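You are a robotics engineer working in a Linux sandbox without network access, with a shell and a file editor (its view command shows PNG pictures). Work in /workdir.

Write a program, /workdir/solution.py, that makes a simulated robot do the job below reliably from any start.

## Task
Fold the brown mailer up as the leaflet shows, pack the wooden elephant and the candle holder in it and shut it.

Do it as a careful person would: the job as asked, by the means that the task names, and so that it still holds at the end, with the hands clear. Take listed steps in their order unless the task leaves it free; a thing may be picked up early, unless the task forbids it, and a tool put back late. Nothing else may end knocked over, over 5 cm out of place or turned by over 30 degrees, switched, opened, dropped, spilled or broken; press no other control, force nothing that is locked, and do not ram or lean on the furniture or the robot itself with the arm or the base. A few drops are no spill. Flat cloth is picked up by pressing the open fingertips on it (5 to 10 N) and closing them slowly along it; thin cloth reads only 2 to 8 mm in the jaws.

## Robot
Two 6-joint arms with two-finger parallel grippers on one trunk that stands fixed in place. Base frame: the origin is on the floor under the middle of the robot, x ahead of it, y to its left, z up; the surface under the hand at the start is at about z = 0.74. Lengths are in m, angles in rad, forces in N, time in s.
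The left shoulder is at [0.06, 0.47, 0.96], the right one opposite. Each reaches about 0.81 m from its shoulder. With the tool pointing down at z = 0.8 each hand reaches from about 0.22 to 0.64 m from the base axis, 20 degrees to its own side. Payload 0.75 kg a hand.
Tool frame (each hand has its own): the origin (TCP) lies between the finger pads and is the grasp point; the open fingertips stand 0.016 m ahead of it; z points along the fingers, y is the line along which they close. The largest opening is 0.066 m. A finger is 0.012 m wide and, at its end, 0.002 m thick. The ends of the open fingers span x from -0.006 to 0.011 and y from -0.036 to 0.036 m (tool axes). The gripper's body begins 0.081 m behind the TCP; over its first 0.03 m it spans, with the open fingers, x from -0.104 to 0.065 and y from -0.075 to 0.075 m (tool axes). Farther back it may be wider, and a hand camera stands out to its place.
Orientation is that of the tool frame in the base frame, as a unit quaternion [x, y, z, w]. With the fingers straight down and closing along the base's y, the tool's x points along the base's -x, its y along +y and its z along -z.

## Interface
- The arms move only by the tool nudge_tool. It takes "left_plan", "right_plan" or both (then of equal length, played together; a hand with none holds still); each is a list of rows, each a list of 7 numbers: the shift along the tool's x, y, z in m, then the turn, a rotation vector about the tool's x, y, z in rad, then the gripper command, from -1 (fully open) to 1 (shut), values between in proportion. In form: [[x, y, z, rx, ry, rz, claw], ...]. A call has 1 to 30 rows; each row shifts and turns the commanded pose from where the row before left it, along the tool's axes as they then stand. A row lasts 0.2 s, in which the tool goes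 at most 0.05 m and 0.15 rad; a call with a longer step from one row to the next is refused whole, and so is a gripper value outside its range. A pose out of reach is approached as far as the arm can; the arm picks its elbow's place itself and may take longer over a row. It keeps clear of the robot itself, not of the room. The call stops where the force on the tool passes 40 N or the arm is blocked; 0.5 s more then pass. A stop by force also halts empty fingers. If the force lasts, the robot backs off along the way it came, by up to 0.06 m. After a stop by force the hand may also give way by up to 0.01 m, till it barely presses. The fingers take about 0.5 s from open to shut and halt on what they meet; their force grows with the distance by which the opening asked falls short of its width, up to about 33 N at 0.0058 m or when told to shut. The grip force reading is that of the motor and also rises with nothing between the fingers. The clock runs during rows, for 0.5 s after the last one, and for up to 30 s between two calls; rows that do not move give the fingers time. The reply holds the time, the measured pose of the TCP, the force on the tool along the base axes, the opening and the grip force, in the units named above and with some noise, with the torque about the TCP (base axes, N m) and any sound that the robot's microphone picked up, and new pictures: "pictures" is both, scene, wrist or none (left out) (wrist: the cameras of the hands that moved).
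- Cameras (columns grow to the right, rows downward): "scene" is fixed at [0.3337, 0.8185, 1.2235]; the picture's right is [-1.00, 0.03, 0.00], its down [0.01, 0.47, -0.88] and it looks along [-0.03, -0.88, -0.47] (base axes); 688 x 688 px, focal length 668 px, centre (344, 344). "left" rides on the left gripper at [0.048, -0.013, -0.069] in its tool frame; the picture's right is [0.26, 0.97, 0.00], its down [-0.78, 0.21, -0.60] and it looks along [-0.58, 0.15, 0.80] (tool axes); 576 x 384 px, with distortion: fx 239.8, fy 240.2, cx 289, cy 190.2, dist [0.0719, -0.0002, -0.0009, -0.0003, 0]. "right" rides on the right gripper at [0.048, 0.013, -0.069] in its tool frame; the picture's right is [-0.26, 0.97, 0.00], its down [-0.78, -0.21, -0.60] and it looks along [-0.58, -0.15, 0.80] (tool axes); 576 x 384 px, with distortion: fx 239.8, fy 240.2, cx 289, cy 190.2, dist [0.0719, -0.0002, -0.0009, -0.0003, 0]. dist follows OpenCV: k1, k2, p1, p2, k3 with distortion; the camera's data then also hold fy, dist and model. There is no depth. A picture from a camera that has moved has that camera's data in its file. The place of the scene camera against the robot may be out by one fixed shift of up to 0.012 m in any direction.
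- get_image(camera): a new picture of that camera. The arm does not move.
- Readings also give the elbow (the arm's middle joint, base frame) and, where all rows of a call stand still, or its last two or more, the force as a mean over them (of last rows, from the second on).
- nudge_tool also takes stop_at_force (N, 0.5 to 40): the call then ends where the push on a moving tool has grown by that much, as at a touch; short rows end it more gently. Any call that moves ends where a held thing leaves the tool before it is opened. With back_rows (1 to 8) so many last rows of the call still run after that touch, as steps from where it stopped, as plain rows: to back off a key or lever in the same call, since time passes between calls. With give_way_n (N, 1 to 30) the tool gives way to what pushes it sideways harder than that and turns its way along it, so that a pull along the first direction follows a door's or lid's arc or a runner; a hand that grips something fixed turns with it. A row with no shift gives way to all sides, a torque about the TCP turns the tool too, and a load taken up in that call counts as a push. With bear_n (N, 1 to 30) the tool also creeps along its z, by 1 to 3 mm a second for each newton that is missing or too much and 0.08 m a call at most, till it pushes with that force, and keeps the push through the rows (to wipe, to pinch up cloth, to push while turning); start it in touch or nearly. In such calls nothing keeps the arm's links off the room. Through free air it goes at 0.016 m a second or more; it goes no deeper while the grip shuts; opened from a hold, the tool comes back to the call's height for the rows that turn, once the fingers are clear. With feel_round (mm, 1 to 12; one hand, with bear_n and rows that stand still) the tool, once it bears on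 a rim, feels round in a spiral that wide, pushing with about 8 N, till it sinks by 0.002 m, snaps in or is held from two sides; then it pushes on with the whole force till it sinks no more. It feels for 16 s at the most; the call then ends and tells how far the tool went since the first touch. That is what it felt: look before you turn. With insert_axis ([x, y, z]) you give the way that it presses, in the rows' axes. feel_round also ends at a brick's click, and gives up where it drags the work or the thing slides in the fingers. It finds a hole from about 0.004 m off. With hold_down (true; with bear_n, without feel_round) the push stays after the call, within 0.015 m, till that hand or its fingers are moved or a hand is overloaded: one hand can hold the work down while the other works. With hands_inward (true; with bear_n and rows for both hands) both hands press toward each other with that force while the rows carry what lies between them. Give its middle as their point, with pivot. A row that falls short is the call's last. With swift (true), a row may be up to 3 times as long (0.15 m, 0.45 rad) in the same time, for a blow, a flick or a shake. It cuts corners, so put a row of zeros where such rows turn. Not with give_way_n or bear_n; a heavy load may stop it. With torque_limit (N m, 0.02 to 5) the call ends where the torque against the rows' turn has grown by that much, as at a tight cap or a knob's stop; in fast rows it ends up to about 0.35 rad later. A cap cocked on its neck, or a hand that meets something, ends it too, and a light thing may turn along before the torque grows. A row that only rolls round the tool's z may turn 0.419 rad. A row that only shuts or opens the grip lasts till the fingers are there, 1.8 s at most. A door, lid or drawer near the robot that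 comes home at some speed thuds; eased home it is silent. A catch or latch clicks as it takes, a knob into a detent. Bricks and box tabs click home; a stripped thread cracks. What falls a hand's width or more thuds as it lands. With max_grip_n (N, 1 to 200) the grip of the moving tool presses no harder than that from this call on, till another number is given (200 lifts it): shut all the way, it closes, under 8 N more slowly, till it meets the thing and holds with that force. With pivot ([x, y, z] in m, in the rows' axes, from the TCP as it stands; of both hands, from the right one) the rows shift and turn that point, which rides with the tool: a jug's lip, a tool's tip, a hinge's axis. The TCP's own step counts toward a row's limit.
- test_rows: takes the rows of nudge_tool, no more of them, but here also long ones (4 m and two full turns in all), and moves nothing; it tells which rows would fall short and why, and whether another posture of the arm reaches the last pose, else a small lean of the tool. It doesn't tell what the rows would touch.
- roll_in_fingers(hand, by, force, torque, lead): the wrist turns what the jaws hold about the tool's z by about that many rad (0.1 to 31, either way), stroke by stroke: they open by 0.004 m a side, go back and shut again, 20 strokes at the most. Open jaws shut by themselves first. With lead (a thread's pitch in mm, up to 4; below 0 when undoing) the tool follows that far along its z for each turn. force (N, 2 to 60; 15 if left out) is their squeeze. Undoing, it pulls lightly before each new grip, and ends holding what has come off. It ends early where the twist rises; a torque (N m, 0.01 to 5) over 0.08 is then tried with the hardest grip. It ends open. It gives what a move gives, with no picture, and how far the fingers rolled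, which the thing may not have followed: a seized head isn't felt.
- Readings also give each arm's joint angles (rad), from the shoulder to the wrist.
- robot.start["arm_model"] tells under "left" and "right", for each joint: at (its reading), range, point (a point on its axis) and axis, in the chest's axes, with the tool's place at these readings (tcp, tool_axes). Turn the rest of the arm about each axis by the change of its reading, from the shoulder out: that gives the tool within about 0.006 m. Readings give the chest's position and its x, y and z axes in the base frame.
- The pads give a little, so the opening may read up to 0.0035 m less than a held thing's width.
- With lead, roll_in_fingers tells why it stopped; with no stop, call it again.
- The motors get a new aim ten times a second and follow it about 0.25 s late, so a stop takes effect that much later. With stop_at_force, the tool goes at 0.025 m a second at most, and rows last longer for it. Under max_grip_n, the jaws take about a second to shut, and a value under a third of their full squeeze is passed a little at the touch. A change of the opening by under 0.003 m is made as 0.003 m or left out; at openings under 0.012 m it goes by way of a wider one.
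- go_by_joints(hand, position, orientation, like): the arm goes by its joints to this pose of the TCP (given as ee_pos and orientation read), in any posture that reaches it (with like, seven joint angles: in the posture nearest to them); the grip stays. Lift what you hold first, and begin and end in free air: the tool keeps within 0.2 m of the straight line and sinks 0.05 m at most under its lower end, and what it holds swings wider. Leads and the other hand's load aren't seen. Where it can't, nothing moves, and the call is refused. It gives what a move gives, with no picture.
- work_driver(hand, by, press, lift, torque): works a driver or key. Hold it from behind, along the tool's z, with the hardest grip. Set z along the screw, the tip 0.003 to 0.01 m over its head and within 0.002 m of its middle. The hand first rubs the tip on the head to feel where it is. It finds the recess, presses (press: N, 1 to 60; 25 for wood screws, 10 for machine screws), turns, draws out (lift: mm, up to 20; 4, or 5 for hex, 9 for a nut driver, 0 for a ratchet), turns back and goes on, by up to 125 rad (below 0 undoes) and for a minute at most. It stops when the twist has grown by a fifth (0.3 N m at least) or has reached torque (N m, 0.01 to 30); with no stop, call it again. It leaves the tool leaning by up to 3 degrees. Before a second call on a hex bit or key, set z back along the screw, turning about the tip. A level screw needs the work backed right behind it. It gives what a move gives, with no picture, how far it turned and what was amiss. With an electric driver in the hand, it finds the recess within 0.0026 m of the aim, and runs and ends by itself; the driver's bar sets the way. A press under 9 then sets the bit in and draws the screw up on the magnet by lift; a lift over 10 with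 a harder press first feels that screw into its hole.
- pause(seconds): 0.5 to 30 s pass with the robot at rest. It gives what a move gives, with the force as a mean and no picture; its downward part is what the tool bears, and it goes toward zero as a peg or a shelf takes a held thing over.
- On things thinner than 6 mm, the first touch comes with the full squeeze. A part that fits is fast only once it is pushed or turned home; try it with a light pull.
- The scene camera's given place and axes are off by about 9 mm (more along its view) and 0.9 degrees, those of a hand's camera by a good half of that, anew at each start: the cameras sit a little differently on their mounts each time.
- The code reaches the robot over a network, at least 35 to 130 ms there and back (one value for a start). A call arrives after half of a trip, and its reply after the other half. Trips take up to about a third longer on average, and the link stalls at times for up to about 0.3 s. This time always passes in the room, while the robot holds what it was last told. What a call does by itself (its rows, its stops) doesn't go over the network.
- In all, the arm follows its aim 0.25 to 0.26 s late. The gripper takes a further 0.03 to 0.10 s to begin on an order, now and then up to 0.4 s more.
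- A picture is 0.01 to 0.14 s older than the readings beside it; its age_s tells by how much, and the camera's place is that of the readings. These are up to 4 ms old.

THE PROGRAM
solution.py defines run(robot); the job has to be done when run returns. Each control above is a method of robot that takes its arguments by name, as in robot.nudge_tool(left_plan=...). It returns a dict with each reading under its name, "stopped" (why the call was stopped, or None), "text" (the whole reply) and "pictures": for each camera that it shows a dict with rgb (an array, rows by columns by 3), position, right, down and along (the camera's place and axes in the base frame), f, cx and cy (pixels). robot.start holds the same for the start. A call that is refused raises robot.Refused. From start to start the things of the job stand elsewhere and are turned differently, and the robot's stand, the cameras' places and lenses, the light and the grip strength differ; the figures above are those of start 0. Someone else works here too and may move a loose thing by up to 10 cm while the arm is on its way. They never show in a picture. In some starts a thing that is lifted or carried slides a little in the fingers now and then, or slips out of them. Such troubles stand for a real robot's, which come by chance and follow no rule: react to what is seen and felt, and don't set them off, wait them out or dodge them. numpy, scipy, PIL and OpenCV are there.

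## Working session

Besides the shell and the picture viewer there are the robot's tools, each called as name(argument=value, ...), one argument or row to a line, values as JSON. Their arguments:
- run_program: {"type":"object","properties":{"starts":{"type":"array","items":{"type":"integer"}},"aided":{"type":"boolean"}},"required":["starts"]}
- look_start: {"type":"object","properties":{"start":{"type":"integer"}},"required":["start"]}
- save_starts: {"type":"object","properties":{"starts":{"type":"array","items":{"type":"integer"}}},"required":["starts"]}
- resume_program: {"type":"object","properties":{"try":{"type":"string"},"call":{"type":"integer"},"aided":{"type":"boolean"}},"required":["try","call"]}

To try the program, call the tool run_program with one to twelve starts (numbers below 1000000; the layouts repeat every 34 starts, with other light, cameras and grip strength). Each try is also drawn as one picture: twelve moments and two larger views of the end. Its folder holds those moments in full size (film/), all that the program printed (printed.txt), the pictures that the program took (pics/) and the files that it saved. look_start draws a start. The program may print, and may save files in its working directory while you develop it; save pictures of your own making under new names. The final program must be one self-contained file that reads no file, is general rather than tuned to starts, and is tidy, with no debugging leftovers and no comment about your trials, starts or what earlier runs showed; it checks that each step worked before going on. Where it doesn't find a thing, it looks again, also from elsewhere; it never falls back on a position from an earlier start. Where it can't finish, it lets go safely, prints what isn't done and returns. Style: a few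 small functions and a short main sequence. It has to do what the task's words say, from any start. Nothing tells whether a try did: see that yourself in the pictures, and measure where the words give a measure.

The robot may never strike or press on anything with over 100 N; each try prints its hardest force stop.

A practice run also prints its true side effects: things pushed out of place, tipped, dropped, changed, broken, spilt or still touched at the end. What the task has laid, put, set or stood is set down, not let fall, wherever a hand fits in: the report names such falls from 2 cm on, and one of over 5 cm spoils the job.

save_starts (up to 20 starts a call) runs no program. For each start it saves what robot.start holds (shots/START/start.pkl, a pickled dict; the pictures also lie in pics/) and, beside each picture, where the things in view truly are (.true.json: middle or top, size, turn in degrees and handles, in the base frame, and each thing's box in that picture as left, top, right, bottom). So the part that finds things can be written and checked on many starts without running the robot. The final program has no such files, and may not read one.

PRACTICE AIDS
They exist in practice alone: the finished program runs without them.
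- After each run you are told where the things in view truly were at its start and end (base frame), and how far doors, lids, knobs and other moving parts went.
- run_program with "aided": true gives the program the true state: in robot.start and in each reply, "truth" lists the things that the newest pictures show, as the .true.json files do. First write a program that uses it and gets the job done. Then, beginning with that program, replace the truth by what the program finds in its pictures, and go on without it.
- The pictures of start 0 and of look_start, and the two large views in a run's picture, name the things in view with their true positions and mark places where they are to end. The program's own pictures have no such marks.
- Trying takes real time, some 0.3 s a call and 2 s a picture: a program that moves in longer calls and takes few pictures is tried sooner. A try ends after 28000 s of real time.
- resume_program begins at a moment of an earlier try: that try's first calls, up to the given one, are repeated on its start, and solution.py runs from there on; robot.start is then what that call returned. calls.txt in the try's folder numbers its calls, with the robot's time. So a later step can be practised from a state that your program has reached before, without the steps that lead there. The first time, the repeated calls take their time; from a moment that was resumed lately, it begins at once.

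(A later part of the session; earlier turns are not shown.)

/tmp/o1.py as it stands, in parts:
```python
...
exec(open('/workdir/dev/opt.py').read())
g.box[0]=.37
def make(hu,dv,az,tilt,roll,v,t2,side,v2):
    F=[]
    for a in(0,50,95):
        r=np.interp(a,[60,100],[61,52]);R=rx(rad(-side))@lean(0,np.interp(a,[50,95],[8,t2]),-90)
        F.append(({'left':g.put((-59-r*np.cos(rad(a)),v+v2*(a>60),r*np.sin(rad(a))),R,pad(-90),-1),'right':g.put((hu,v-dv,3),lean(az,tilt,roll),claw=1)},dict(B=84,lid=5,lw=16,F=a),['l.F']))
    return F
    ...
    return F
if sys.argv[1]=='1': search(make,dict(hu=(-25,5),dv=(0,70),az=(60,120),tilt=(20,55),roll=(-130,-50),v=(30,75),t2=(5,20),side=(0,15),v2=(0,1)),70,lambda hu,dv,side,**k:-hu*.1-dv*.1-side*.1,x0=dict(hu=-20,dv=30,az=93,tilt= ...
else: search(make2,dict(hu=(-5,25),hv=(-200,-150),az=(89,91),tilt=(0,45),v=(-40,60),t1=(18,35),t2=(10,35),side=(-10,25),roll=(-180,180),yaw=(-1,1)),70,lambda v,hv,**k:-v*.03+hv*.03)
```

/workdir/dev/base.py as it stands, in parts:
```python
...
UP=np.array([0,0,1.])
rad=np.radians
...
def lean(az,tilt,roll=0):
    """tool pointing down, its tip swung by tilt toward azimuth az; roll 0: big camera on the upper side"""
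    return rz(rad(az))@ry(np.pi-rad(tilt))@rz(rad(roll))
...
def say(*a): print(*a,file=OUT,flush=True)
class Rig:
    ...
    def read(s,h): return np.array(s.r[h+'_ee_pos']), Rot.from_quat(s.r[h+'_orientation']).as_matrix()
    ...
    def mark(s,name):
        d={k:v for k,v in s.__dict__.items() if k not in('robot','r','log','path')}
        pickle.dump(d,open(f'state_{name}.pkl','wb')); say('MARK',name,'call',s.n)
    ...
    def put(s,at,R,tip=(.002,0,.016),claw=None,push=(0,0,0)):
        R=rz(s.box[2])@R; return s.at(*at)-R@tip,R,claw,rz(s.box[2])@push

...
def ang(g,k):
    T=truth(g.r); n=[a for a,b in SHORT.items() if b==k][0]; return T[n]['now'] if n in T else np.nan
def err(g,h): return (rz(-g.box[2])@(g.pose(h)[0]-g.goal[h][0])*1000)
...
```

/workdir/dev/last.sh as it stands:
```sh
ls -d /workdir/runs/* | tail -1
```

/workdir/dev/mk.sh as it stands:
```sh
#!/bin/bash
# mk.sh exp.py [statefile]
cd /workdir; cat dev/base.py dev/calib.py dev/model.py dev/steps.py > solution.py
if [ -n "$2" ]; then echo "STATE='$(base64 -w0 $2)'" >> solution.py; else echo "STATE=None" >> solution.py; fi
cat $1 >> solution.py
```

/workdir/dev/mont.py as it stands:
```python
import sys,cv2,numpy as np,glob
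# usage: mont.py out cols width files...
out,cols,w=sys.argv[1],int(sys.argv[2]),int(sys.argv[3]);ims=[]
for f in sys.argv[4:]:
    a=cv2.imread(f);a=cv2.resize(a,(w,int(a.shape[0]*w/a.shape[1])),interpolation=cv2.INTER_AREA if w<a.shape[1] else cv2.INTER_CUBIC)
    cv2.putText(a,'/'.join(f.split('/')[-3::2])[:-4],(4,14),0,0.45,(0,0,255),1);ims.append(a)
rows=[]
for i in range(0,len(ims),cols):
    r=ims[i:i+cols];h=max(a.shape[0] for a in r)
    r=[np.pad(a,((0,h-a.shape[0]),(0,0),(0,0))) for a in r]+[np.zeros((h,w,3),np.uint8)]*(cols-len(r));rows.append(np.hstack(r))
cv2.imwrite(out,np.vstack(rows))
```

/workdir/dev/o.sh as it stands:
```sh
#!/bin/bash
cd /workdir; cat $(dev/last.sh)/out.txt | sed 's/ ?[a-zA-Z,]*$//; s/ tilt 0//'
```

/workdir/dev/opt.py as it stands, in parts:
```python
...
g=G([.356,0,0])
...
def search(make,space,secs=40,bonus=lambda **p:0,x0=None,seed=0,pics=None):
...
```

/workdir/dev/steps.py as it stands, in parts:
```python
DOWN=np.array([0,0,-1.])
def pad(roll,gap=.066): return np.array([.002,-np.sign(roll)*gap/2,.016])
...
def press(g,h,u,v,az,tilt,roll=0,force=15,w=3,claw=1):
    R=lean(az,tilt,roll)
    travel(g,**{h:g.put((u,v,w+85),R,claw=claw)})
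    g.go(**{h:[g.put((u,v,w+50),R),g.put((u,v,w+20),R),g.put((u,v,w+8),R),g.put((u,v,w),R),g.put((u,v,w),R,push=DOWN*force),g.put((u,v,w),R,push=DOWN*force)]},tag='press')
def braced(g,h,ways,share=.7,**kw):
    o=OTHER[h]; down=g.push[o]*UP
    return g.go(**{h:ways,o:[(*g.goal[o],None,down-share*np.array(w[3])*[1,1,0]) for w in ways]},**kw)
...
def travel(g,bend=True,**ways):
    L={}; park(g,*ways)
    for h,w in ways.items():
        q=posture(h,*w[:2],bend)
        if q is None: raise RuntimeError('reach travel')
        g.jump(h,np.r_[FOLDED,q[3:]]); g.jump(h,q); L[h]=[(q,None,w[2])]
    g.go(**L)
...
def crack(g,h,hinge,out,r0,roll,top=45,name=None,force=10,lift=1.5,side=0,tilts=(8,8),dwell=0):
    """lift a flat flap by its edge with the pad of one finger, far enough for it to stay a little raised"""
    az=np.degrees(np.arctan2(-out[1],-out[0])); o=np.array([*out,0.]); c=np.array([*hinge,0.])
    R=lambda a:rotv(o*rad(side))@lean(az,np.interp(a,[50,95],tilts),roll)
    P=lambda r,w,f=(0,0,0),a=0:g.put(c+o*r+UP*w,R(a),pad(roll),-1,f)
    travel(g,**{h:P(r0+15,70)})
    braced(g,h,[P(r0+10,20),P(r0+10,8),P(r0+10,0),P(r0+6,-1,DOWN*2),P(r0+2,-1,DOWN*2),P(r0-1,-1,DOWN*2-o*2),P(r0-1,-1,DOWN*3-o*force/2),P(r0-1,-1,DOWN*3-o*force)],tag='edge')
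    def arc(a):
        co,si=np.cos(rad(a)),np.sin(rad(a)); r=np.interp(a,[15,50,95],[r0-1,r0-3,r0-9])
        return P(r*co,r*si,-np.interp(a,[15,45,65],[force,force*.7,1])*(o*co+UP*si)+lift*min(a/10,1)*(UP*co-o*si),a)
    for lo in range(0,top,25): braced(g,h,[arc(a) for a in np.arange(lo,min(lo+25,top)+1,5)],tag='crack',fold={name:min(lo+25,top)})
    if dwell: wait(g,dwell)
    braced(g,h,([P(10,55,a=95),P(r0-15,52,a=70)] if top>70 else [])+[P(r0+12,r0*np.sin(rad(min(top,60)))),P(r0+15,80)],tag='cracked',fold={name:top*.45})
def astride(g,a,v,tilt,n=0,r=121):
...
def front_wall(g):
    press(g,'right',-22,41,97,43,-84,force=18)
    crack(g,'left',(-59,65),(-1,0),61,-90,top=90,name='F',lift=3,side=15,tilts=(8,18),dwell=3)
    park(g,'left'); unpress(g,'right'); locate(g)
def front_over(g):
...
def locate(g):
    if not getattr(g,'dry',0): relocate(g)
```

resume_program(
  try="030_start5",
  call=106,
  aided=true,
)

```text
start 5: the program ran to its end; ended at 297 s after 31 calls; force stops 0; side effects: gift box is still touched; picture: runs/031_start5/film.png
truly, at the start (base frame, m): brown mailer middle [0.315, -0.041, 0.741], turned -87.0 degrees; wooden elephant middle [0.385, 0.263, 0.748], turned -159.0 degrees; brown mailer inside top [0.319, -0.04, 0.743], turned -87.0 degrees; candle holder middle [0.342, -0.339, 0.75], turned -90.0 degrees; brown mailer right inner wall middle [0.325, -0.231, 0.741], turned to 0.0 degrees (shut 90.0, open 0.0); brown mailer right wall top middle [0.323, -0.198, 0.741], turned to 0.0 degrees (shut 90.0, open 0.0); brown mailer right back ear middle [0.409, -0.152, 0.741], turned to 0.0 degrees (shut 90.0, open 0.0); brown mailer right outer wall middle [0.321, -0.164, 0.741], turned to -0.0 degrees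 (shut 90.0, open 0.0); brown mailer right lid wing middle [0.498, -0.136, 0.741], turned to 0.0 degrees (shut 90.0, open 0.0); brown mailer right front ear middle [0.233, -0.161, 0.741], turned to -0.0 degrees (shut 90.0, open 0.0); brown mailer left outer wall middle [0.308, 0.083, 0.741], turned to -0.0 degrees (shut 90.0, open 0.0); brown mailer left wall top middle [0.306, 0.117, 0.741], turned to 0.0 degrees (shut 90.0, open 0.0); brown mailer left front ear middle [0.22, 0.071, 0.741], turned to -0.0 degrees (shut 90.0, open 0.0); brown mailer left inner wall middle [0.304, 0.15, 0.741], turned to 0.0 degrees (shut 90.0, open 0.0); brown mailer back wall middle [0.404, -0.036, 0.741], turned to -0.0 degrees (shut 90.0, open 0.0); brown mailer left back ear middle [0.397, 0.08, 0.741], turned to 0.0 degrees (shut 90.0, open 0.0)
truly, at the end (base frame, m): brown mailer middle [0.379, 0.005, 0.741], turned -92.0 degrees; wooden elephant middle [0.265, 0.448, 0.748], turned -160.0 degrees; brown mailer inside top [0.383, 0.005, 0.743], turned -92.0 degrees; candle holder middle [0.264, -0.451, 0.75], turned -90.0 degrees; brown mailer front wall middle [0.29, 0.008, 0.741], turned to 0.0 degrees (shut 90.0, open 0.0); brown mailer left front ear middle [0.295, 0.124, 0.742], turned to 0.0 degrees (shut 90.0, open 0.0); brown mailer left outer wall middle [0.384, 0.129, 0.742], turned to 0.0 degrees (shut 90.0, open 0.0); brown mailer back wall middle [0.443, 0.003, 0.772], turned to 79.8 degrees (shut 90.0, open 0.0); brown mailer left back ear middle [0.448, 0.119, 0.77], turned to -1.1 degrees (shut 90.0, open 0.0); brown mailer left wall top middle [0.385, 0.163, 0.742], turned to 0.2 degrees (shut 90.0, open 0.0); brown mailer lid middle [0.455, 0.002, 0.859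], turned to 3.9 degrees (shut 90.0, open 0.0); brown mailer right front ear middle [0.286, -0.108, 0.742], turned to 0.2 degrees (shut 90.0, open 0.0); brown mailer right outer wall middle [0.374, -0.119, 0.742], turned to 0.1 degrees (shut 90.0, open 0.0); brown mailer left lid wing middle [0.451, 0.106, 0.86], turned to 20.7 degrees (shut 90.0, open 0.0); brown mailer left inner wall middle [0.386, 0.196, 0.742], turned to -0.0 degrees (shut 90.0, open 0.0); brown mailer right back ear middle [0.439, -0.113, 0.77], turned to -1.1 degrees (shut 90.0, open 0.0)
truly, parts that move: brown mailer right inner wall turns from 90 (shut) to 0 (open) degrees: 0 at the start, 0 to 0 on the way, -0 at the end; brown mailer right wall top turns from 90 (shut) to 0 (open) degrees: 0 at the start, 0 to 0.6 on the way, 0.6 at the end; brown mailer right back ear turns from 90 (shut) to 0 (open) degrees: 0 at the start, -7.9 to 0 on the way, -1.1 at the end; brown mailer right outer wall turns from 90 (shut) to 0 (open) degrees: -0 at the start, -0.1 to 0.1 on the way, 0.1 at the end; brown mailer right lid wing turns from 90 (shut) to 0 (open) degrees: 0 at the start, 0 to 0.1 on the way, 0.1 at the end; brown mailer right front ear turns from 90 (shut) to 0 (open) degrees: -0 at the start, -0 to 0.2 on the way, 0.2 at the end; brown mailer left outer wall turns from 90 (shut) to 0 (open) degrees: -0 at the start, -0 to 0.1 on the way, 0 at the end; brown mailer left wall top turns from 90 (shut) to 0 (open) degrees: 0 at the start, 0 to 0.2 on the way, 0.2 at the end
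```

```bash
cd /workdir; dev/o.sh | sed 's/|r e[^|]*|/|/'; d=$(dev/last.sh); python dev/mont.py pics/a.png 2 576 $(ls $d/pics/*left.png | head -1) $(ls $d/pics/*right.png | head -1)
```

```text
#110 press || [0.378, 0.002, 0.741] 0 B=81 lid=4 lw=21
#114 t |l e[ 2 -1  1] r0 F[-1 -2  4] w66 || 
#115 near |l e[-6 -2  2] r1 F[-14   9  12] w66 || [0.378, 0.003, 0.741] 0
#116 edge |l e[4 0 2] r0 F[-18   2   8] w66 || [0.379, 0.003, 0.741] 0
#117 a0 |l e[5 0 1] r0 F[-14   0  -2] w66 || [0.379, 0.003, 0.741] -1
#118 a3 |l e[5 0 0] r1 F[-10  -6  -7] w66 || 
#119 a6 |l e[21  6  5] r2 F[-3  2 -6] w66 || 
#120 a10 |l e[23  5  6] r2 F[-2  0 -6] w66 || 
#122 t |l e[-1 -1  1] r1 F[-4  7  8] w66 || 
#123 near |l e[-8 -2  2] r1 F[-16  10  14] w66 || 
#124 edge |l e[8 2 2] r1 F[-23   7   9] w66 || [0.381, 0.003, 0.741] -2
#125 a0 |l e[8 2 1] r1 F[-20   2  -2] w66 || 
#126 a3 |l e[9 2 0] r1 F[-16  -5  -7] w66 || [0.382, 0.003, 0.741] -2
#127 a6 |l e[30  9  7] r3 F[ 0  1 -5] w66 || [0.379, 0.004, 0.741] -2
#128 a10 |l e[31  9  7] r3 F[-2  2 -5] w66 || [0.378, 0.005, 0.741] -2
#130 t |l e[-3  4  0] r1 F[-5 10  9] w66 || 
#131 near |l e[-8  1  1] r1 F[-14  14  14] w66 || 
#132 edge |l e[5 3 1] r1 F[-16   7   8] w66 || [0.379, 0.005, 0.741] -2
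#133 a0 |l e[5 3 0] r0 F[-14   2  -1] w66 || 
#134 a3 |l e[ 6  3 -2] r0 F[-14   3  -8] w66 || 
#135 a6 |l e[ 6  3 -3] r0 F[-10  -4  -7] w66 || F=3
#136 a10 |l e[ 5  2 -2] r1 F[-13   0  -7] w66 || F=8
```

View /workdir/pics/a.png

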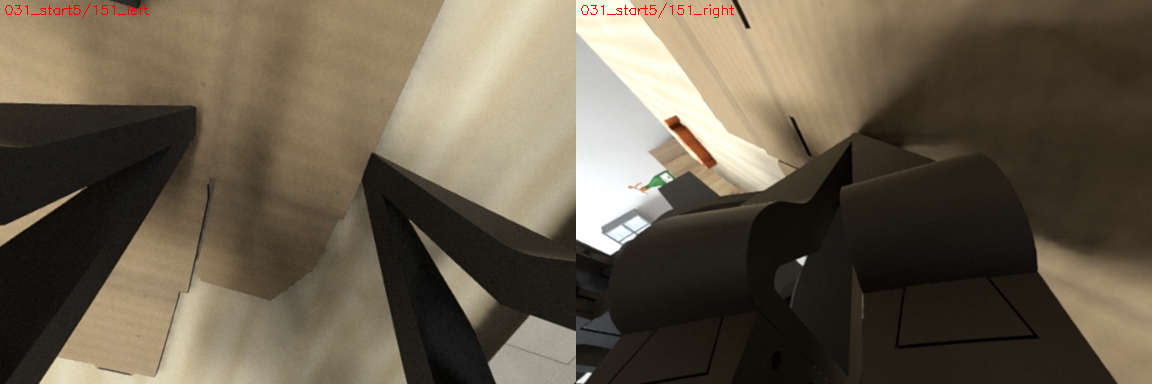

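```bash
cd /workdir; sed -i 's/g.box\[0\]=.37/g.box[0]=.385/; s/side=(0,15),v2=(0,1))/side=(0,1),v2=(0,1))/; s/dv=30,az=93,tilt=42,roll=-77,v=60,t2=10,side=15/dv=45,az=97,tilt=45,roll=-84,v=65,t2=15,side=0/' /tmp/o1.py; python /tmp/o1.py 1 & sed 's/for a in(0,50,95)/for a in(0,50,75)/' /tmp/o1.py > /tmp/o3.py; python /tmp/o3.py 1 | sed 's/^/75: /'; wait
```

```text
810 2.2 {'hu': -24, 'dv': 50, 'az': 98, 'tilt': 45, 'roll': -81, 'v': 66, 't2': 20, 'side': 1, 'v2': 0}
   hands=10@2 r.cam/lid=12@0 r.rail/ro=12@0 r.finger/F=12@2 r.cam/B=12@0 r.wrist/F=12@2 r.rail/F=13@2 [ 1.1  0.6  1.6 -0.4  0.8  2.9] [ 0.8  0.8  1.6 -1.8 -0.6 -0.3]
75: 781 6.1 {'hu': -25, 'dv': 44, 'az': 100, 'tilt': 40, 'roll': -70, 'v': 59, 't2': 20, 'side': 1, 'v2': 0}
75:    r.cam/lid=12@0 r.rail/rfe=12@2 hands=13@2 r.cam/B=14@0 r.rail/F=17@2 r.cam/rw=18@0 r.sing=19@0 [ 1.1  0.6  1.6 -0.3  0.9  2.8] [ 0.8  0.8  1.5 -2.1 -0.6  0.1]
```

```bash
cd /workdir; python - <<'E'
s=open('dev/steps.py').read()
s=s.replace("press(g,'right',-22,41,97,43,-84,force=18)","press(g,'right',-25,15,100,42,-72,force=18)").replace("(-59,65),(-1,0),61,-90,top=90,name='F',lift=3,side=15,tilts=(8,18)","(-59,62),(-1,0),61,-90,top=80,name='F',lift=3,tilts=(8,22)")
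s=s.replace("([P(10,55,a=95),P(r0-15,52,a=70)] if top>70 else [])","([P(r0-28,48,a=70),P(r0-12,44,a=60)] if top>70 else [])")
open('dev/steps.py','w').write(s)
E
cat > dev/e4.py <<'E'
def main(g):
    front_wall(g); g.mark('p4')
    front_over(g); locate(g); g.mark('p5')
E
dev/mk.sh dev/e4.py runs/030_start5/state_p3.pkl; python dev/dry.py
```

```text
calls 137
10 crack (6) hands=18@5
11 crack (2) hands=16@1
24 up (10) l.finger/F=0@4
```

resume_program(
  try="030_start5",
  call=106,
  aided=true,
)

```text
start 5: the program ran to its end; ended at 308 s after 25 calls; force stops 0; side effects: gift box right inner is still touched; picture: runs/032_start5/film.png
truly, at the start (base frame, m): brown mailer middle [0.315, -0.041, 0.741], turned -87.0 degrees; wooden elephant middle [0.385, 0.263, 0.748], turned -159.0 degrees; brown mailer inside top [0.319, -0.04, 0.743], turned -87.0 degrees; candle holder middle [0.342, -0.339, 0.75], turned -90.0 degrees; brown mailer right inner wall middle [0.325, -0.231, 0.741], turned to 0.0 degrees (shut 90.0, open 0.0); brown mailer right wall top middle [0.323, -0.198, 0.741], turned to 0.0 degrees (shut 90.0, open 0.0); brown mailer right back ear middle [0.409, -0.152, 0.741], turned to 0.0 degrees (shut 90.0, open 0.0); brown mailer right outer wall middle [0.321, -0.164, 0.741], turned to -0.0 degrees (shut 90.0, open 0.0); brown mailer right lid wing middle [0.498, -0.136, 0.741], turned to 0.0 degrees (shut 90.0, open 0.0); brown mailer right front ear middle [0.233, -0.161, 0.741], turned to -0.0 degrees (shut 90.0, open 0.0); brown mailer left outer wall middle [0.308, 0.083, 0.741], turned to -0.0 degrees (shut 90.0, open 0.0); brown mailer left wall top middle [0.306, 0.117, 0.741], turned to 0.0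 degrees (shut 90.0, open 0.0); brown mailer left front ear middle [0.22, 0.071, 0.741], turned to -0.0 degrees (shut 90.0, open 0.0); brown mailer left inner wall middle [0.304, 0.15, 0.741], turned to 0.0 degrees (shut 90.0, open 0.0); brown mailer back wall middle [0.404, -0.036, 0.741], turned to -0.0 degrees (shut 90.0, open 0.0); brown mailer left back ear middle [0.397, 0.08, 0.741], turned to 0.0 degrees (shut 90.0, open 0.0)
truly, at the end (base frame, m): brown mailer middle [0.38, 0.003, 0.742], turned -92.0 degrees; wooden elephant middle [0.265, 0.448, 0.748], turned -160.0 degrees; brown mailer inside top [0.384, 0.002, 0.743], turned -92.0 degrees; candle holder middle [0.264, -0.451, 0.75], turned -90.0 degrees; brown mailer right wall top middle [0.375, -0.155, 0.741], turned to -0.1 degrees (shut 90.0, open 0.0); brown mailer right inner wall middle [0.374, -0.189, 0.741], turned to 0.2 degrees (shut 90.0, open 0.0); brown mailer front wall middle [0.291, 0.005, 0.742], turned to 0.0 degrees (shut 90.0, open 0.0); brown mailer right outer wall middle [0.376, -0.121, 0.742], turned to -0.0 degrees (shut 90.0, open 0.0); brown mailer right back ear middle [0.441, -0.115, 0.77], turned to -1.1 degrees (shut 90.0, open 0.0); brown mailer left front ear middle [0.295, 0.121, 0.742], turned to 0.0 degrees (shut 90.0, open 0.0); brown mailer right front ear middle [0.288, -0.111, 0.742], turned to 0.2 degrees (shut 90.0, open 0.0); brown mailer right lid wing middle [0.451, -0.104, 0.86], turned to 0.1 degrees (shut 90.0, open 0.0); brown mailer left outer wall middle [0.384, 0.126, 0.742], turned to 0.1 degrees (shut 90.0, open 0.0); brown mailer back wall middle [0.444, 0.001, 0.772], turned to 80.6 degrees (shut 90.0, open 0.0); brown mailer left wall top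 middle [0.385, 0.16, 0.742], turned to 0.2 degrees (shut 90.0, open 0.0); brown mailer lid middle [0.454, 0.0, 0.859], turned to 4.0 degrees (shut 90.0, open 0.0)
truly, parts that move: brown mailer right inner wall turns from 90 (shut) to 0 (open) degrees: 0 at the start, 0 to 0.2 on the way, 0.2 at the end; brown mailer right wall top turns from 90 (shut) to 0 (open) degrees: 0 at the start, -0.1 to 0.6 on the way, -0.1 at the end; brown mailer right back ear turns from 90 (shut) to 0 (open) degrees: 0 at the start, -1.1 to 0 on the way, -1.1 at the end; brown mailer right outer wall turns from 90 (shut) to 0 (open) degrees: -0 at the start, -0 to 0.1 on the way, -0 at the end; brown mailer right lid wing turns from 90 (shut) to 0 (open) degrees: 0 at the start, 0 to 0.1 on the way, 0.1 at the end; brown mailer right front ear turns from 90 (shut) to 0 (open) degrees: -0 at the start, -0 to 0.2 on the way, 0.2 at the end; brown mailer left outer wall turns from 90 (shut) to 0 (open) degrees: -0 at the start, -0 to 0.1 on the way, 0.1 at the end; brown mailer left wall top turns from 90 (shut) to 0 (open) degrees: 0 at the start, 0 to 0.2 on the way, 0.2 at the end
```

```bash
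cd /workdir; dev/o.sh | sed 's/|r e[^|]*|/|/'
```

```text
#110 press || [0.378, 0.002, 0.741] 0 B=82 lid=4 lw=21
#114 edge |l e[2 1 0] r0 F[-18   6   7] w66 || 
#115 crack |l e[22  8  3] r2 F[-1  2 -5] w66 || [0.38, 0.002, 0.741] -2
#116 crack |l e[13  6  0] r1 F[-2  2 -5] w66 || 
#117 crack |l e[7 2 3] r1 F[  7 -11  -4] w66 || 
#118 crack |l e[7 3 3] r1 F[ 6 -8 -2] w66 || 
#119 wait 3  || 
#120 cracked |l e[0 1 1] r0 F[ 0  1 -5] w66 || 
MARK p4 call 122
#127 press || [0.38, 0.003, 0.742] -2
#131 up |l e[-61   2 -45] r4 F[-4 10 11] w0  left hand out of reach, approached as far as the arm can: row 3 (row 3: the arm would meet the robot's body; short by 0.015 m and 0.017 rad) || 
RuntimeError('stopped') ['run166', 'main386', 'front_over360', 'go127']
```

```bash
cd /workdir; cat > dev/e5.py <<'E'
def main(g):
    press(g,'right',-25,15,100,42,-72,force=20)
    h='left';o=np.array([-1,0,0.]);c=np.array([-59,62,0.]);r0=61;first=1
    for tilt,force,lift,lat in((8,10,3,0),(8,10,0,0),(8,16,3,0),(12,16,3,-.3),(12,22,0,-.3)):
        R=lean(0,tilt,-90);locate(g);L=np.array([0,lat*force,0])
        P=lambda r,w,f=(0,0,0),a=0:g.put(c+o*r+UP*w,R,pad(-90),-1,f)
        if first: travel(g,left=P(r0+15,70));first=0
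        braced(g,h,[P(r0+10,20),P(r0+10,8),P(r0+10,0),P(r0+6,-1,DOWN*2),P(r0+2,-1,DOWN*2),P(r0-1,-1,DOWN*2-o*2),P(r0-1,-1,DOWN*3-o*force/2+L/2),P(r0-1,-1,DOWN*3-o*force+L)],tag=f'edge {tilt} {force} {lift} {lat}')
        out=''
        for a in(0,2,4,6,9,12,16,20):
            co,si=np.cos(rad(a)),np.sin(rad(a));braced(g,h,[P(60*co,60*si,L-force*(o*co+UP*si)+lift*min(a/10,1)*(UP*co-o*si))])
            e=err(g,h);out+=f"[{a}: z{60*si+e[2]:.1f}/{61*np.sin(rad(ang(g,'F'))):.1f} u{e[0]:.0f} v{e[1]:.0f} F{np.round(g.r['left_wrist_force']).astype(int)}] "
            if e[0]>15: break
        say(out);braced(g,h,[P(r0+10,20)])
        if e[0]<15: break
E
dev/mk.sh dev/e5.py runs/030_start5/state_p3.pkl
```

```text
(no output)
```

resume_program(
  try="030_start5",
  call=106,
  aided=true,
)

```text
start 5: the program ran to its end; ended at 290 s after 24 calls; force stops 0; side effects: gift box is still touched; picture: runs/033_start5/film.png
truly, at the start (base frame, m): brown mailer middle [0.315, -0.041, 0.741], turned -87.0 degrees; wooden elephant middle [0.385, 0.263, 0.748], turned -159.0 degrees; brown mailer inside top [0.319, -0.04, 0.743], turned -87.0 degrees; candle holder middle [0.342, -0.339, 0.75], turned -90.0 degrees; brown mailer right inner wall middle [0.325, -0.231, 0.741], turned to 0.0 degrees (shut 90.0, open 0.0); brown mailer right wall top middle [0.323, -0.198, 0.741], turned to 0.0 degrees (shut 90.0, open 0.0); brown mailer right back ear middle [0.409, -0.152, 0.741], turned to 0.0 degrees (shut 90.0, open 0.0); brown mailer right outer wall middle [0.321, -0.164, 0.741], turned to -0.0 degrees (shut 90.0, open 0.0); brown mailer right lid wing middle [0.498, -0.136, 0.741], turned to 0.0 degrees (shut 90.0, open 0.0);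 brown mailer right front ear middle [0.233, -0.161, 0.741], turned to -0.0 degrees (shut 90.0, open 0.0); brown mailer left outer wall middle [0.308, 0.083, 0.741], turned to -0.0 degrees (shut 90.0, open 0.0); brown mailer left wall top middle [0.306, 0.117, 0.741], turned to 0.0 degrees (shut 90.0, open 0.0); brown mailer left front ear middle [0.22, 0.071, 0.741], turned to -0.0 degrees (shut 90.0, open 0.0); brown mailer left inner wall middle [0.304, 0.15, 0.741], turned to 0.0 degrees (shut 90.0, open 0.0); brown mailer back wall middle [0.404, -0.036, 0.741], turned to -0.0 degrees (shut 90.0, open 0.0); brown mailer left back ear middle [0.397, 0.08, 0.741], turned to 0.0 degrees (shut 90.0, open 0.0)
truly, at the end (base frame, m): brown mailer middle [0.38, 0.002, 0.741], turned -92.0 degrees; wooden elephant middle [0.265, 0.448, 0.748], turned -160.0 degrees; brown mailer inside top [0.384, 0.002, 0.743], turned -92.0 degrees; candle holder middle [0.264, -0.451, 0.75], turned -90.0 degrees; brown mailer front wall middle [0.291, 0.005, 0.742], turned to 0.0 degrees (shut 90.0, open 0.0); brown mailer left front ear middle [0.296, 0.121, 0.742], turned to 0.0 degrees (shut 90.0, open 0.0); brown mailer back wall middle [0.444, 0.0, 0.772], turned to 80.9 degrees (shut 90.0, open 0.0); brown mailer left outer wall middle [0.384, 0.126, 0.742], turned to 0.1 degrees (shut 90.0, open 0.0); brown mailer right outer wall middle [0.377, -0.122, 0.742], turned to 0.1 degrees (shut 90.0, open 0.0); brown mailer right front ear middle [0.289, -0.111, 0.742], turned to 0.2 degrees (shut 90.0, open 0.0); brown mailer lid middle [0.454, 0.0, 0.859], turned to 4.0 degrees (shut 90.0, open 0.0); brown mailer left wall top middle [0.385, 0.16, 0.742], turned to 0.2 degrees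 (shut 90.0, open 0.0); brown mailer left back ear middle [0.448, 0.116, 0.77], turned to -1.1 degrees (shut 90.0, open 0.0); brown mailer right back ear middle [0.441, -0.116, 0.77], turned to -1.1 degrees (shut 90.0, open 0.0); brown mailer right wall top middle [0.375, -0.155, 0.742], turned to 0.6 degrees (shut 90.0, open 0.0); brown mailer left inner wall middle [0.386, 0.193, 0.742], turned to -0.0 degrees (shut 90.0, open 0.0)
truly, parts that move: brown mailer right inner wall turns from 90 (shut) to 0 (open) degrees: 0 at the start, 0 to 0 on the way, -0 at the end; brown mailer right wall top turns from 90 (shut) to 0 (open) degrees: 0 at the start, 0 to 0.6 on the way, 0.6 at the end; brown mailer right back ear turns from 90 (shut) to 0 (open) degrees: 0 at the start, -1.1 to 0 on the way, -1.1 at the end; brown mailer right outer wall turns from 90 (shut) to 0 (open) degrees: -0 at the start, -0 to 0.1 on the way, 0.1 at the end; brown mailer right lid wing turns from 90 (shut) to 0 (open) degrees: 0 at the start, 0 to 0.1 on the way, 0.1 at the end; brown mailer right front ear turns from 90 (shut) to 0 (open) degrees: -0 at the start, -0 to 0.2 on the way, 0.2 at the end; brown mailer left outer wall turns from 90 (shut) to 0 (open) degrees: -0 at the start, -0 to 0.1 on the way, 0.1 at the end; brown mailer left wall top turns from 90 (shut) to 0 (open) degrees: 0 at the start, 0 to 0.2 on the way, 0.2 at the end
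```

```bash
cd /workdir; dev/o.sh | sed 's/|r e[^|]*|/|/'
```

```text
#110 press || [0.378, 0.002, 0.741] 0 B=81 lid=4 lw=21
#114 edge 8 10 3 0 |l e[2 1 0] r0 F[-20   6   7] w66 || 
[0: z-0.6/0.0 u2 v1 F[-17   3   0]] [2: z-0.4/0.3 u2 v1 F[-14   0  -6]] [4: z1.7/2.2 u2 v1 F[-14  -2  -8]] [6: z4.0/4.7 u2 v2 F[-14   0  -6]] [9: z14.6/0.3 u20 v7 F[ 1  2 -4]] 
#121 edge 8 10 0 0 |l e[2 2 0] r0 F[-13  -1  10] w66 || [0.38, 0.002, 0.741] -1
[0: z-0.6/0.3 u2 v2 F[-16   2   1]] [2: z-0.5/0.5 u2 v2 F[-11  -4  -6]] [4: z0.2/1.1 u2 v2 F[-11  -7  -8]] [6: z1.9/3.0 u2 v2 F[-11  -8  -8]] [9: z6.4/7.3 u2 v2 F[-15   0  -6]] [12: z8.4/9.3 u2 v3 F[-13  -1  -7]] [16: z12.0/12.8 u2 v3 F[-11  -3  -8]] [20: z15.2/16.1 u1 v3 F[-13  -2  -8]] 
```

```bash
cd /workdir; cat > dev/e5.py <<'E'
def main(g):
    press(g,'right',-25,15,100,42,-72,force=20)
    h='left';o=np.array([-1,0,0.]);c=np.array([-59,62,0.]);r0=61;first=1
    for tilt,force,lift,lat in((8,10,3,0),(8,10,0,0),(8,16,3,0),(8,16,0,0),(8,10,0,-.4),(8,10,0,.4),(13,10,0,0),(8,10,3,0),(8,10,0,0),(8,16,3,-.3),(8,16,0,-.3),(8,7,0,0),(13,7,0,0),(3,10,0,0)):
        R=lean(0,tilt,-90);locate(g);L=np.array([0,lat*force,0])
        P=lambda r,w,f=(0,0,0),a=0:g.put(c+o*r+UP*w,R,pad(-90),-1,f)
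        if first: travel(g,left=P(r0+15,70));first=0
        braced(g,h,[P(r0+10,20),P(r0+10,8),P(r0+10,0),P(r0+6,-1,DOWN*2),P(r0+2,-1,DOWN*2),P(r0-1,-1,DOWN*2-o*2),P(r0-1,-1,DOWN*3-o*force/2+L/2),P(r0-1,-1,DOWN*3-o*force+L)])
        def arc(a,k=1): co,si=np.cos(rad(a)),np.sin(rad(a));return P(60*co,60*si,k*(L-force*(o*co+UP*si))+lift*min(a/10,1)*(UP*co-o*si))
        top=13-lift*1.3
        braced(g,h,[arc(a) for a in np.linspace(0,top,7)]);out=f"{tilt} {force} {lift} {lat}: yaw{np.degrees(g.box[2]):.0f} F={ang(g,'F')}"
        for k in(.8,.6,.4,.2,0):
            if ang(g,'F')<3: break
            braced(g,h,[arc(top,k)],hold=2);out+=f" {k*force:.0f}:{ang(g,'F'):.0f}{np.round(g.r['left_wrist_force'][:2]).astype(int)}"
        say(out);braced(g,h,[P(r0+10,20)])
        if ang(g,'F')>2.5: say('set');break
E
dev/mk.sh dev/e5.py runs/030_start5/state_p3.pkl
```

```text
(no output)
```

resume_program(
  try="030_start5",
  call=106,
  aided=true,
)

```text
start 5: the program ran to its end; ended at 396 s after 88 calls; force stops 0; side effects: gift box is still touched; picture: runs/034_start5/film.png
truly, at the start (base frame, m): brown mailer middle [0.315, -0.041, 0.741], turned -87.0 degrees; wooden elephant middle [0.385, 0.263, 0.748], turned -159.0 degrees; brown mailer inside top [0.319, -0.04, 0.743], turned -87.0 degrees; candle holder middle [0.342, -0.339, 0.75], turned -90.0 degrees; brown mailer right inner wall middle [0.325, -0.231, 0.741], turned to 0.0 degrees (shut 90.0, open 0.0); brown mailer right wall top middle [0.323, -0.198, 0.741], turned to 0.0 degrees (shut 90.0, open 0.0); brown mailer right back ear middle [0.409, -0.152, 0.741], turned to 0.0 degrees (shut 90.0, open 0.0); brown mailer right outer wall middle [0.321, -0.164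, 0.741], turned to -0.0 degrees (shut 90.0, open 0.0); brown mailer right lid wing middle [0.498, -0.136, 0.741], turned to 0.0 degrees (shut 90.0, open 0.0); brown mailer right front ear middle [0.233, -0.161, 0.741], turned to -0.0 degrees (shut 90.0, open 0.0); brown mailer left outer wall middle [0.308, 0.083, 0.741], turned to -0.0 degrees (shut 90.0, open 0.0); brown mailer left wall top middle [0.306, 0.117, 0.741], turned to 0.0 degrees (shut 90.0, open 0.0); brown mailer left front ear middle [0.22, 0.071, 0.741], turned to -0.0 degrees (shut 90.0, open 0.0); brown mailer left inner wall middle [0.304, 0.15, 0.741], turned to 0.0 degrees (shut 90.0, open 0.0); brown mailer back wall middle [0.404, -0.036, 0.741], turned to -0.0 degrees (shut 90.0, open 0.0); brown mailer left back ear middle [0.397, 0.08, 0.741], turned to 0.0 degrees (shut 90.0, open 0.0)
truly, at the end (base frame, m): brown mailer middle [0.398, -0.009, 0.741], turned -108.0 degrees; wooden elephant middle [0.265, 0.448, 0.748], turned -160.0 degrees; candle holder middle [0.264, -0.451, 0.75], turned -90.0 degrees; brown mailer front wall middle [0.313, 0.018, 0.741], turned to 0.0 degrees (shut 90.0, open 0.0); brown mailer left front ear middle [0.349, 0.128, 0.742], turned to 0.0 degrees (shut 90.0, open 0.0); brown mailer back wall middle [0.46, -0.029, 0.772], turned to 78.9 degrees (shut 90.0, open 0.0); brown mailer left outer wall middle [0.436, 0.109, 0.742], turned to 0.0 degrees (shut 90.0, open 0.0); brown mailer right front ear middle [0.279, -0.093, 0.742], turned to 0.2 degrees (shut 90.0, open 0.0); brown mailer right outer wall middle [0.361, -0.128, 0.742], turned to 0.1 degrees (shut 90.0, open 0.0); brown mailer left wall top middle [0.446, 0.141, 0.742], turned to 0.1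 degrees (shut 90.0, open 0.0); brown mailer left back ear middle [0.495, 0.082, 0.77], turned to -1.1 degrees (shut 90.0, open 0.0); brown mailer left inner wall middle [0.456, 0.173, 0.742], turned to -0.0 degrees (shut 90.0, open 0.0); brown mailer lid middle [0.473, -0.033, 0.858], turned to 3.6 degrees (shut 90.0, open 0.0); brown mailer right back ear middle [0.426, -0.14, 0.77], turned to -1.1 degrees (shut 90.0, open 0.0); brown mailer right wall top middle [0.351, -0.16, 0.742], turned to 0.4 degrees (shut 90.0, open 0.0); brown mailer left lid wing middle [0.497, 0.068, 0.86], turned to 20.6 degrees (shut 90.0, open 0.0)
truly, parts that move: brown mailer right inner wall turns from 90 (shut) to 0 (open) degrees: 0 at the start, 0 to 0 on the way, -0 at the end; brown mailer right wall top turns from 90 (shut) to 0 (open) degrees: 0 at the start, 0 to 0.6 on the way, 0.4 at the end; brown mailer right back ear turns from 90 (shut) to 0 (open) degrees: 0 at the start, -1.1 to 0 on the way, -1.1 at the end; brown mailer right outer wall turns from 90 (shut) to 0 (open) degrees: -0 at the start, -0 to 0.2 on the way, 0.1 at the end; brown mailer right lid wing turns from 90 (shut) to 0 (open) degrees: 0 at the start, 0 to 0.1 on the way, 0.1 at the end; brown mailer right front ear turns from 90 (shut) to 0 (open) degrees: -0 at the start, -0 to 0.2 on the way, 0.2 at the end; brown mailer left outer wall turns from 90 (shut) to 0 (open) degrees: -0 at the start, -0 to 0.1 on the way, 0 at the end; brown mailer left wall top turns from 90 (shut) to 0 (open) degrees: 0 at the start, 0 to 0.2 on the way, 0.1 at the end
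```

```bash
cd /workdir; dev/o.sh | sed 's/|r e[^|]*|/|/'
```

```text
#110 press || [0.378, 0.002, 0.741] 0 B=81 lid=4 lw=21
8 10 3 0: yaw-0 F=6.5 8:7[-11  -2] 6:7[-8  3] 4:0[ 0 -1]
8 10 0 0: yaw-1 F=10.1 8:11[-10   1] 6:11[-6  0] 4:0[-1  2]
8 16 3 0: yaw-2 F=6.8 13:7[-14   1] 10:8[-7  1] 6:0[-1  0]
8 16 0 0: yaw-7 F=7.4 13:9[-12   4] 10:10[-3 -3] 6:0[0 0]
8 10 0 -0.4: yaw-11 F=8.2 8:0[0 2]
8 10 0 0.4: yaw-12 F=9.1 8:10[-8  0] 6:10[-2 -3] 4:0[-1  2]
13 10 0 0: yaw-15 F=10.4 8:10[-6 -3] 6:0[-2  1]
8 10 3 0: yaw-15 F=7.8 8:8[-9  1] 6:9[-6  1] 4:9[-1 -4] 2:0[ 0 -1]
8 10 0 0: yaw-16 F=8.9 8:10[-9  3] 6:10[-4  1] 4:0[-2  1]
8 16 3 -0.3: yaw-16 F=5.5 13:6[-13   5] 10:8[-11   6] 6:8[-5  2] 3:0[-1  1]
8 16 0 -0.3: yaw-17 F=7.4 13:8[-12   9] 10:9[-8  6] 6:10[-5  3] 3:0[1 0]
8 7 0 0: yaw-17 F=10.7 6:0[-2  3]
13 7 0 0: yaw-17 F=10.1 6:10[-4  1] 4:0[0 0]
3 10 0 0: yaw-17 F=9.0 8:11[-6 -2] 6:11[-6 -1] 4:0[ 0 -1]
```

```bash
cd /workdir; python - <<'E'
s=open('dev/steps.py').read()
s=s.replace("for lo in range(0,top,25): braced(g,h,[arc(a) for a in np.arange(lo,min(lo+25,top)+1,5)],tag='crack',fold={name:min(lo+25,top)})","""braced(g,h,[arc(a) for a in np.arange(0,24,1.5)],tag='crack',fold={name:22})
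    braced(g,h,[arc(a) for a in np.linspace(25,top,(top-25)//3)],tag='crack',fold={name:top})""")
s=s.replace("lift*min(a/10,1)","lift*min(a/25,1)").replace("name='F',lift=3,","name='F',lift=2,force=13,").replace("100,42,-72,force=18","100,42,-72,force=22")
open('dev/steps.py','w').write(s)
E
dev/mk.sh dev/e4.py runs/030_start5/state_p3.pkl; python dev/dry.py
```

```text
calls 135
9 crack (18) hands=16@17
22 up (10) l.finger/F=0@4
```

resume_program(
  try="030_start5",
  call=106,
  aided=true,
)

```text
start 5: the program ran to its end; ended at 309 s after 23 calls; force stops 0; side effects: gift box right inner is still touched; picture: runs/035_start5/film.png
truly, at the start (base frame, m): brown mailer middle [0.315, -0.041, 0.741], turned -87.0 degrees; wooden elephant middle [0.385, 0.263, 0.748], turned -159.0 degrees; brown mailer inside top [0.319, -0.04, 0.743], turned -87.0 degrees; candle holder middle [0.342, -0.339, 0.75], turned -90.0 degrees; brown mailer right inner wall middle [0.325, -0.231, 0.741], turned to 0.0 degrees (shut 90.0, open 0.0); brown mailer right wall top middle [0.323, -0.198, 0.741], turned to 0.0 degrees (shut 90.0, open 0.0); brown mailer right back ear middle [0.409, -0.152, 0.741], turned to 0.0 degrees (shut 90.0, open 0.0); brown mailer right outer wall middle [0.321, -0.164, 0.741], turned to -0.0 degrees (shut 90.0, open 0.0); brown mailer right lid wing middle [0.498, -0.136, 0.741], turned to 0.0 degrees (shut 90.0, open 0.0); brown mailer right front ear middle [0.233, -0.161, 0.741], turned to -0.0 degrees (shut 90.0, open 0.0); brown mailer left outer wall middle [0.308, 0.083, 0.741], turned to -0.0 degrees (shut 90.0, open 0.0); brown mailer left wall top middle [0.306, 0.117, 0.741], turned to 0.0 degrees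 (shut 90.0, open 0.0); brown mailer left front ear middle [0.22, 0.071, 0.741], turned to -0.0 degrees (shut 90.0, open 0.0); brown mailer left inner wall middle [0.304, 0.15, 0.741], turned to 0.0 degrees (shut 90.0, open 0.0); brown mailer back wall middle [0.404, -0.036, 0.741], turned to -0.0 degrees (shut 90.0, open 0.0); brown mailer left back ear middle [0.397, 0.08, 0.741], turned to 0.0 degrees (shut 90.0, open 0.0)
truly, at the end (base frame, m): brown mailer middle [0.382, 0.002, 0.742], turned -93.0 degrees; wooden elephant middle [0.265, 0.448, 0.748], turned -160.0 degrees; brown mailer inside top [0.386, 0.002, 0.743], turned -93.0 degrees; candle holder middle [0.264, -0.451, 0.75], turned -90.0 degrees; brown mailer right wall top middle [0.374, -0.155, 0.741], turned to -0.2 degrees (shut 90.0, open 0.0); brown mailer right inner wall middle [0.372, -0.189, 0.741], turned to 0.2 degrees (shut 90.0, open 0.0); brown mailer front wall middle [0.293, 0.007, 0.742], turned to 0.1 degrees (shut 90.0, open 0.0); brown mailer right outer wall middle [0.376, -0.122, 0.742], turned to -0.1 degrees (shut 90.0, open 0.0); brown mailer right back ear middle [0.441, -0.117, 0.77], turned to -1.1 degrees (shut 90.0, open 0.0); brown mailer left front ear middle [0.299, 0.123, 0.742], turned to 0.0 degrees (shut 90.0, open 0.0); brown mailer right front ear middle [0.288, -0.109, 0.742], turned to 0.2 degrees (shut 90.0, open 0.0); brown mailer right lid wing middle [0.452, -0.106, 0.86], turned to 0.1 degrees (shut 90.0, open 0.0); brown mailer left outer wall middle [0.388, 0.126, 0.742], turned to 0.1 degrees (shut 90.0, open 0.0); brown mailer back wall middle [0.446, -0.001, 0.772], turned to 80.0 degrees (shut 90.0, open 0.0); brown mailer left wall top middle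 [0.389, 0.16, 0.742], turned to 0.2 degrees (shut 90.0, open 0.0); brown mailer lid middle [0.457, -0.001, 0.859], turned to 3.8 degrees (shut 90.0, open 0.0)
truly, parts that move: brown mailer right inner wall turns from 90 (shut) to 0 (open) degrees: 0 at the start, 0 to 0.2 on the way, 0.2 at the end; brown mailer right wall top turns from 90 (shut) to 0 (open) degrees: 0 at the start, -0.2 to 0.6 on the way, -0.2 at the end; brown mailer right back ear turns from 90 (shut) to 0 (open) degrees: 0 at the start, -1.1 to 0 on the way, -1.1 at the end; brown mailer right outer wall turns from 90 (shut) to 0 (open) degrees: -0 at the start, -0.1 to 0.1 on the way, -0.1 at the end; brown mailer right lid wing turns from 90 (shut) to 0 (open) degrees: 0 at the start, 0 to 0.1 on the way, 0.1 at the end; brown mailer right front ear turns from 90 (shut) to 0 (open) degrees: -0 at the start, -0 to 0.2 on the way, 0.2 at the end; brown mailer left outer wall turns from 90 (shut) to 0 (open) degrees: -0 at the start, -0 to 0.1 on the way, 0.1 at the end; brown mailer left wall top turns from 90 (shut) to 0 (open) degrees: 0 at the start, 0 to 0.2 on the way, 0.2 at the end
```

```bash
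cd /workdir; dev/o.sh | sed 's/|r e[^|]*|/|/'
```

```text
#110 press || [0.378, 0.002, 0.741] 0 B=82 lid=4 lw=21
#114 edge |l e[2 1 0] r0 F[-25  10   9] w66 || 
#115 crack |l e[26 11  2] r2 F[-1  2 -5] w66 || [0.381, 0.001, 0.741] -3 B=80
#116 crack |l e[4 2 2] r1 F[  6 -11  -3] w66 || 
#117 wait 3  || 
#118 cracked |l e[0 0 1] r0 F[ 0  3 -6] w66 || 
MARK p4 call 120
#125 press || [0.382, 0.002, 0.742] -3
#129 up |l e[-61   1 -44] r4 F[-2  3 12] w0  left hand out of reach, approached as far as the arm can: row 3 (row 3: the arm would meet the robot's body; short by 0.013 m and 0.017 rad) || 
RuntimeError('stopped') ['run166', 'main387', 'front_over361', 'go127']
```

```bash
cd /workdir; cat > /tmp/o1.py <<'E'
import sys
exec(open('/workdir/dev/opt.py').read())
g.box[0]=.395;LR=int(sys.argv[1])
def make(hu,dv,az,tilt,roll,v,t,gap):
    F=[]
    for a in(0,35):
        r=61;R=lean(0,t,LR);tt=max(t,np.degrees(np.arcsin(7/gap)));R=lean(0,tt,LR)
        F.append(({'left':g.put((-59-r*np.cos(rad(a)),v,r*np.sin(rad(a))),R,pad(LR,gap/1000),1-gap/33),'right':g.put((hu,v-dv,3),lean(az,tilt,roll),claw=1)},dict(B=84,lid=5,lw=16,F=a),['l.F']))
    return F
for seed,x0 in enumerate([dict(hu=-15,dv=15,az=100,tilt=42,roll=-75,v=60),dict(hu=-15,dv=15,az=100,tilt=42,roll=-20,v=40),dict(hu=0,dv=10,az=90,tilt=42,roll=0,v=-60)]):
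    search(make,dict(hu=(-40,5),dv=(0,50),az=(50,130),tilt=(10,55),roll=(-130,130),v=(-75,75),t=(8,20),gap=(30,66)),40,lambda hu,dv,**k:-hu*.05-dv*.4,x0=dict(x0,t=10,gap=50))
E
python /tmp/o1.py -90 > /tmp/a.txt & python /tmp/o1.py 90; wait; echo; cat /tmp/a.txt
```

```text
693 2.8 {'hu': -17, 'dv': 0, 'az': 85, 'tilt': 47, 'roll': 18, 'v': 34, 't': 13, 'gap': 64}
   hands=5@0 r.cam/F=6@1 r.rail/lid=7@0 r.rail/B=9@0 r.cam/base=10@0 r.cam/table=13@0 r.sing=13@0 [ 1.1  0.7  1.5 -0.3  0.9 -0.3] [ 0.9  0.8  1.6 -1.6 -0.4  1.5]
637 8.6 {'hu': -39, 'dv': 0, 'az': 99, 'tilt': 42, 'roll': 19, 'v': 70, 't': 17, 'gap': 41}
   hands=9@1 r.rail/lid=11@0 l.rail/platform=13@0 r.cam/F=14@1 r.rail/B=16@0 r.sing=19@0 r.cam/base=19@0 [ 1.1  0.6  1.7 -0.4  0.8 -0.2] [ 0.9  0.9  1.3  1.   0.6 -1.3]
690 8.2 {'hu': -3, 'dv': 0, 'az': 91, 'tilt': 44, 'roll': 9, 'v': -74, 't': 8, 'gap': 31}
   hands=13@0 l.limit=13@0 r.rail/rw=13@0 r.cam/ri=14@0 l.rail/platform=16@0 r.cam/table=17@0 r.sing=18@0 [ 1.2  1.   0.8 -0.2  1.3 -0.3] [ 0.6  0.7  1.8 -1.7 -0.6  1.1]

653 5.8 {'hu': -40, 'dv': 0, 'az': 112, 'tilt': 45, 'roll': -74, 'v': 45, 't': 9, 'gap': 30}
   hands=6@1 l.limit=8@0 r.cam/B=10@0 r.rail/base=11@0 r.cam/lid=11@0 r.rail/table=14@0 l.rail/platform=15@0 [ 1.1  0.6  1.6 -0.3  0.9  2.9] [ 0.8  1.   1.3 -2.1 -0.8 -0. ]
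707 5.1 {'hu': -29, 'dv': 0, 'az': 101, 'tilt': 47, 'roll': -84, 'v': 12, 't': 13, 'gap': 30}
   hands=7@0 r.rail/ro=8@0 l.limit=9@0 r.cam/B=10@0 r.rail/table=11@0 r.cam/lid=12@0 l.rail/platform=15@0 [ 1.2  0.7  1.4 -0.3  0.9  2.9] [ 0.8  0.9  1.5 -1.8 -0.7 -0.4]
689 8.6 {'hu': 0, 'dv': 0, 'az': 96, 'tilt': 44, 'roll': 106, 'v': -75, 't': 13, 'gap': 41}
   hands=13@0 l.limit=14@0 r.rail/ri=14@0 r.wrist/rw=15@0 l.tip/rfe=16@1 r.rail/table=17@0 r.rail/rw=17@0 [ 1.2  1.   0.8 -0.2  1.2  2.9] [ 0.6  0.8  1.7  1.3  0.7 -0.3]
```

```bash
cd /workdir; python - <<'E'
s=open('/tmp/o1.py').read()
s=s[:s.index('for seed')]+"""
search(make,dict(hu=(-42,5),dv=(0,18),az=(50,130),tilt=(10,55),roll=(-130,130),v=(-75,75),t=(8,15),gap=(26,66)),70,lambda hu,dv,**k:-dv*.1,x0=dict(hu=-39,dv=12,az=99,tilt=42,roll=19,v=int(sys.argv[2]),t=14,gap=36))
"""
s=s.replace('g.box[0]=.395','g.box[0]=.40')
open('/tmp/o1.py','w').write(s)
E
python /tmp/o1.py 90 65 > /tmp/a.txt & python /tmp/o1.py 90 -55; wait; cat /tmp/a.txt
cat > /tmp/o3.py <<'E'
exec(open('/workdir/dev/opt.py').read())
g.box[0]=.40
def make2(hu,hv,tilt,v,t1,t2,roll,gap):
    F=[]
    for a in(12,45,90,120,148):
        r=np.interp(a,[45,100],[58,50]);R=lean(0,np.interp(a,[45,148],[t1,t2]),90*np.sign(roll))
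        F.append(({'left':g.put((-59-r*np.cos(rad(a)),v,r*np.sin(rad(a))-4*(a<60)),R,pad(roll,gap/1000),1-gap/33),'right':g.put((hu,hv,3),lean(90,tilt,0),claw=-1)},dict(B=84,lid=5,lw=16,F=a),['l.F']))
    return F
search(make2,dict(hu=(0,25),hv=(-180,-140),tilt=(5,45),v=(-60,60),t1=(12,22),t2=(5,35),roll=(80,90),gap=(30,66)),60,lambda v,hv,t1,**k:-v*.08+hv*.05+t1*.2)
E
python /tmp/o3.py
```

```text
1237 11.7 {'hu': -19, 'dv': 18, 'az': 96, 'tilt': 41, 'roll': 19, 'v': -62, 't': 15, 'gap': 46}
   l.limit=17@0 r.sing=19@0 hands=19@0 r.rail/rbe=20@0 r.cam/ri=21@0 r.rail/rw=22@0 r.cam/table=24@0 [ 1.2  1.   0.9 -0.3  1.2 -0.3] [ 0.6  0.7  1.8  1.3  0.6 -1.8]
1283 7.0 {'hu': -34, 'dv': 10, 'az': 95, 'tilt': 41, 'roll': 16, 'v': 62, 't': 13, 'gap': 26}
   r.rail/lid=11@0 hands=13@1 l.rail/platform=13@0 r.cam/F=14@1 r.rail/B=16@0 r.sing=17@0 r.cam/base=20@0 [ 1.1  0.6  1.7 -0.3  0.8 -0.2] [ 0.9  0.9  1.4  1.   0.6 -1.3]
486 16.8 {'hu': 22, 'hv': -165, 'tilt': 40, 'v': -36, 't1': 22, 't2': 35, 'roll': 85, 'gap': 66}
   r.sing=20@0 l.limit=22@4 r.cam/table=23@0 l.rail/platform=27@0 l.sing=30@0 r.bigcam/rw=31@0 l.elbow=32@4 [ 1.2  1.   1.  -0.7  1.  -0.1] [ 0.4  0.7  1.9 -1.9 -0.7  1. ]
```

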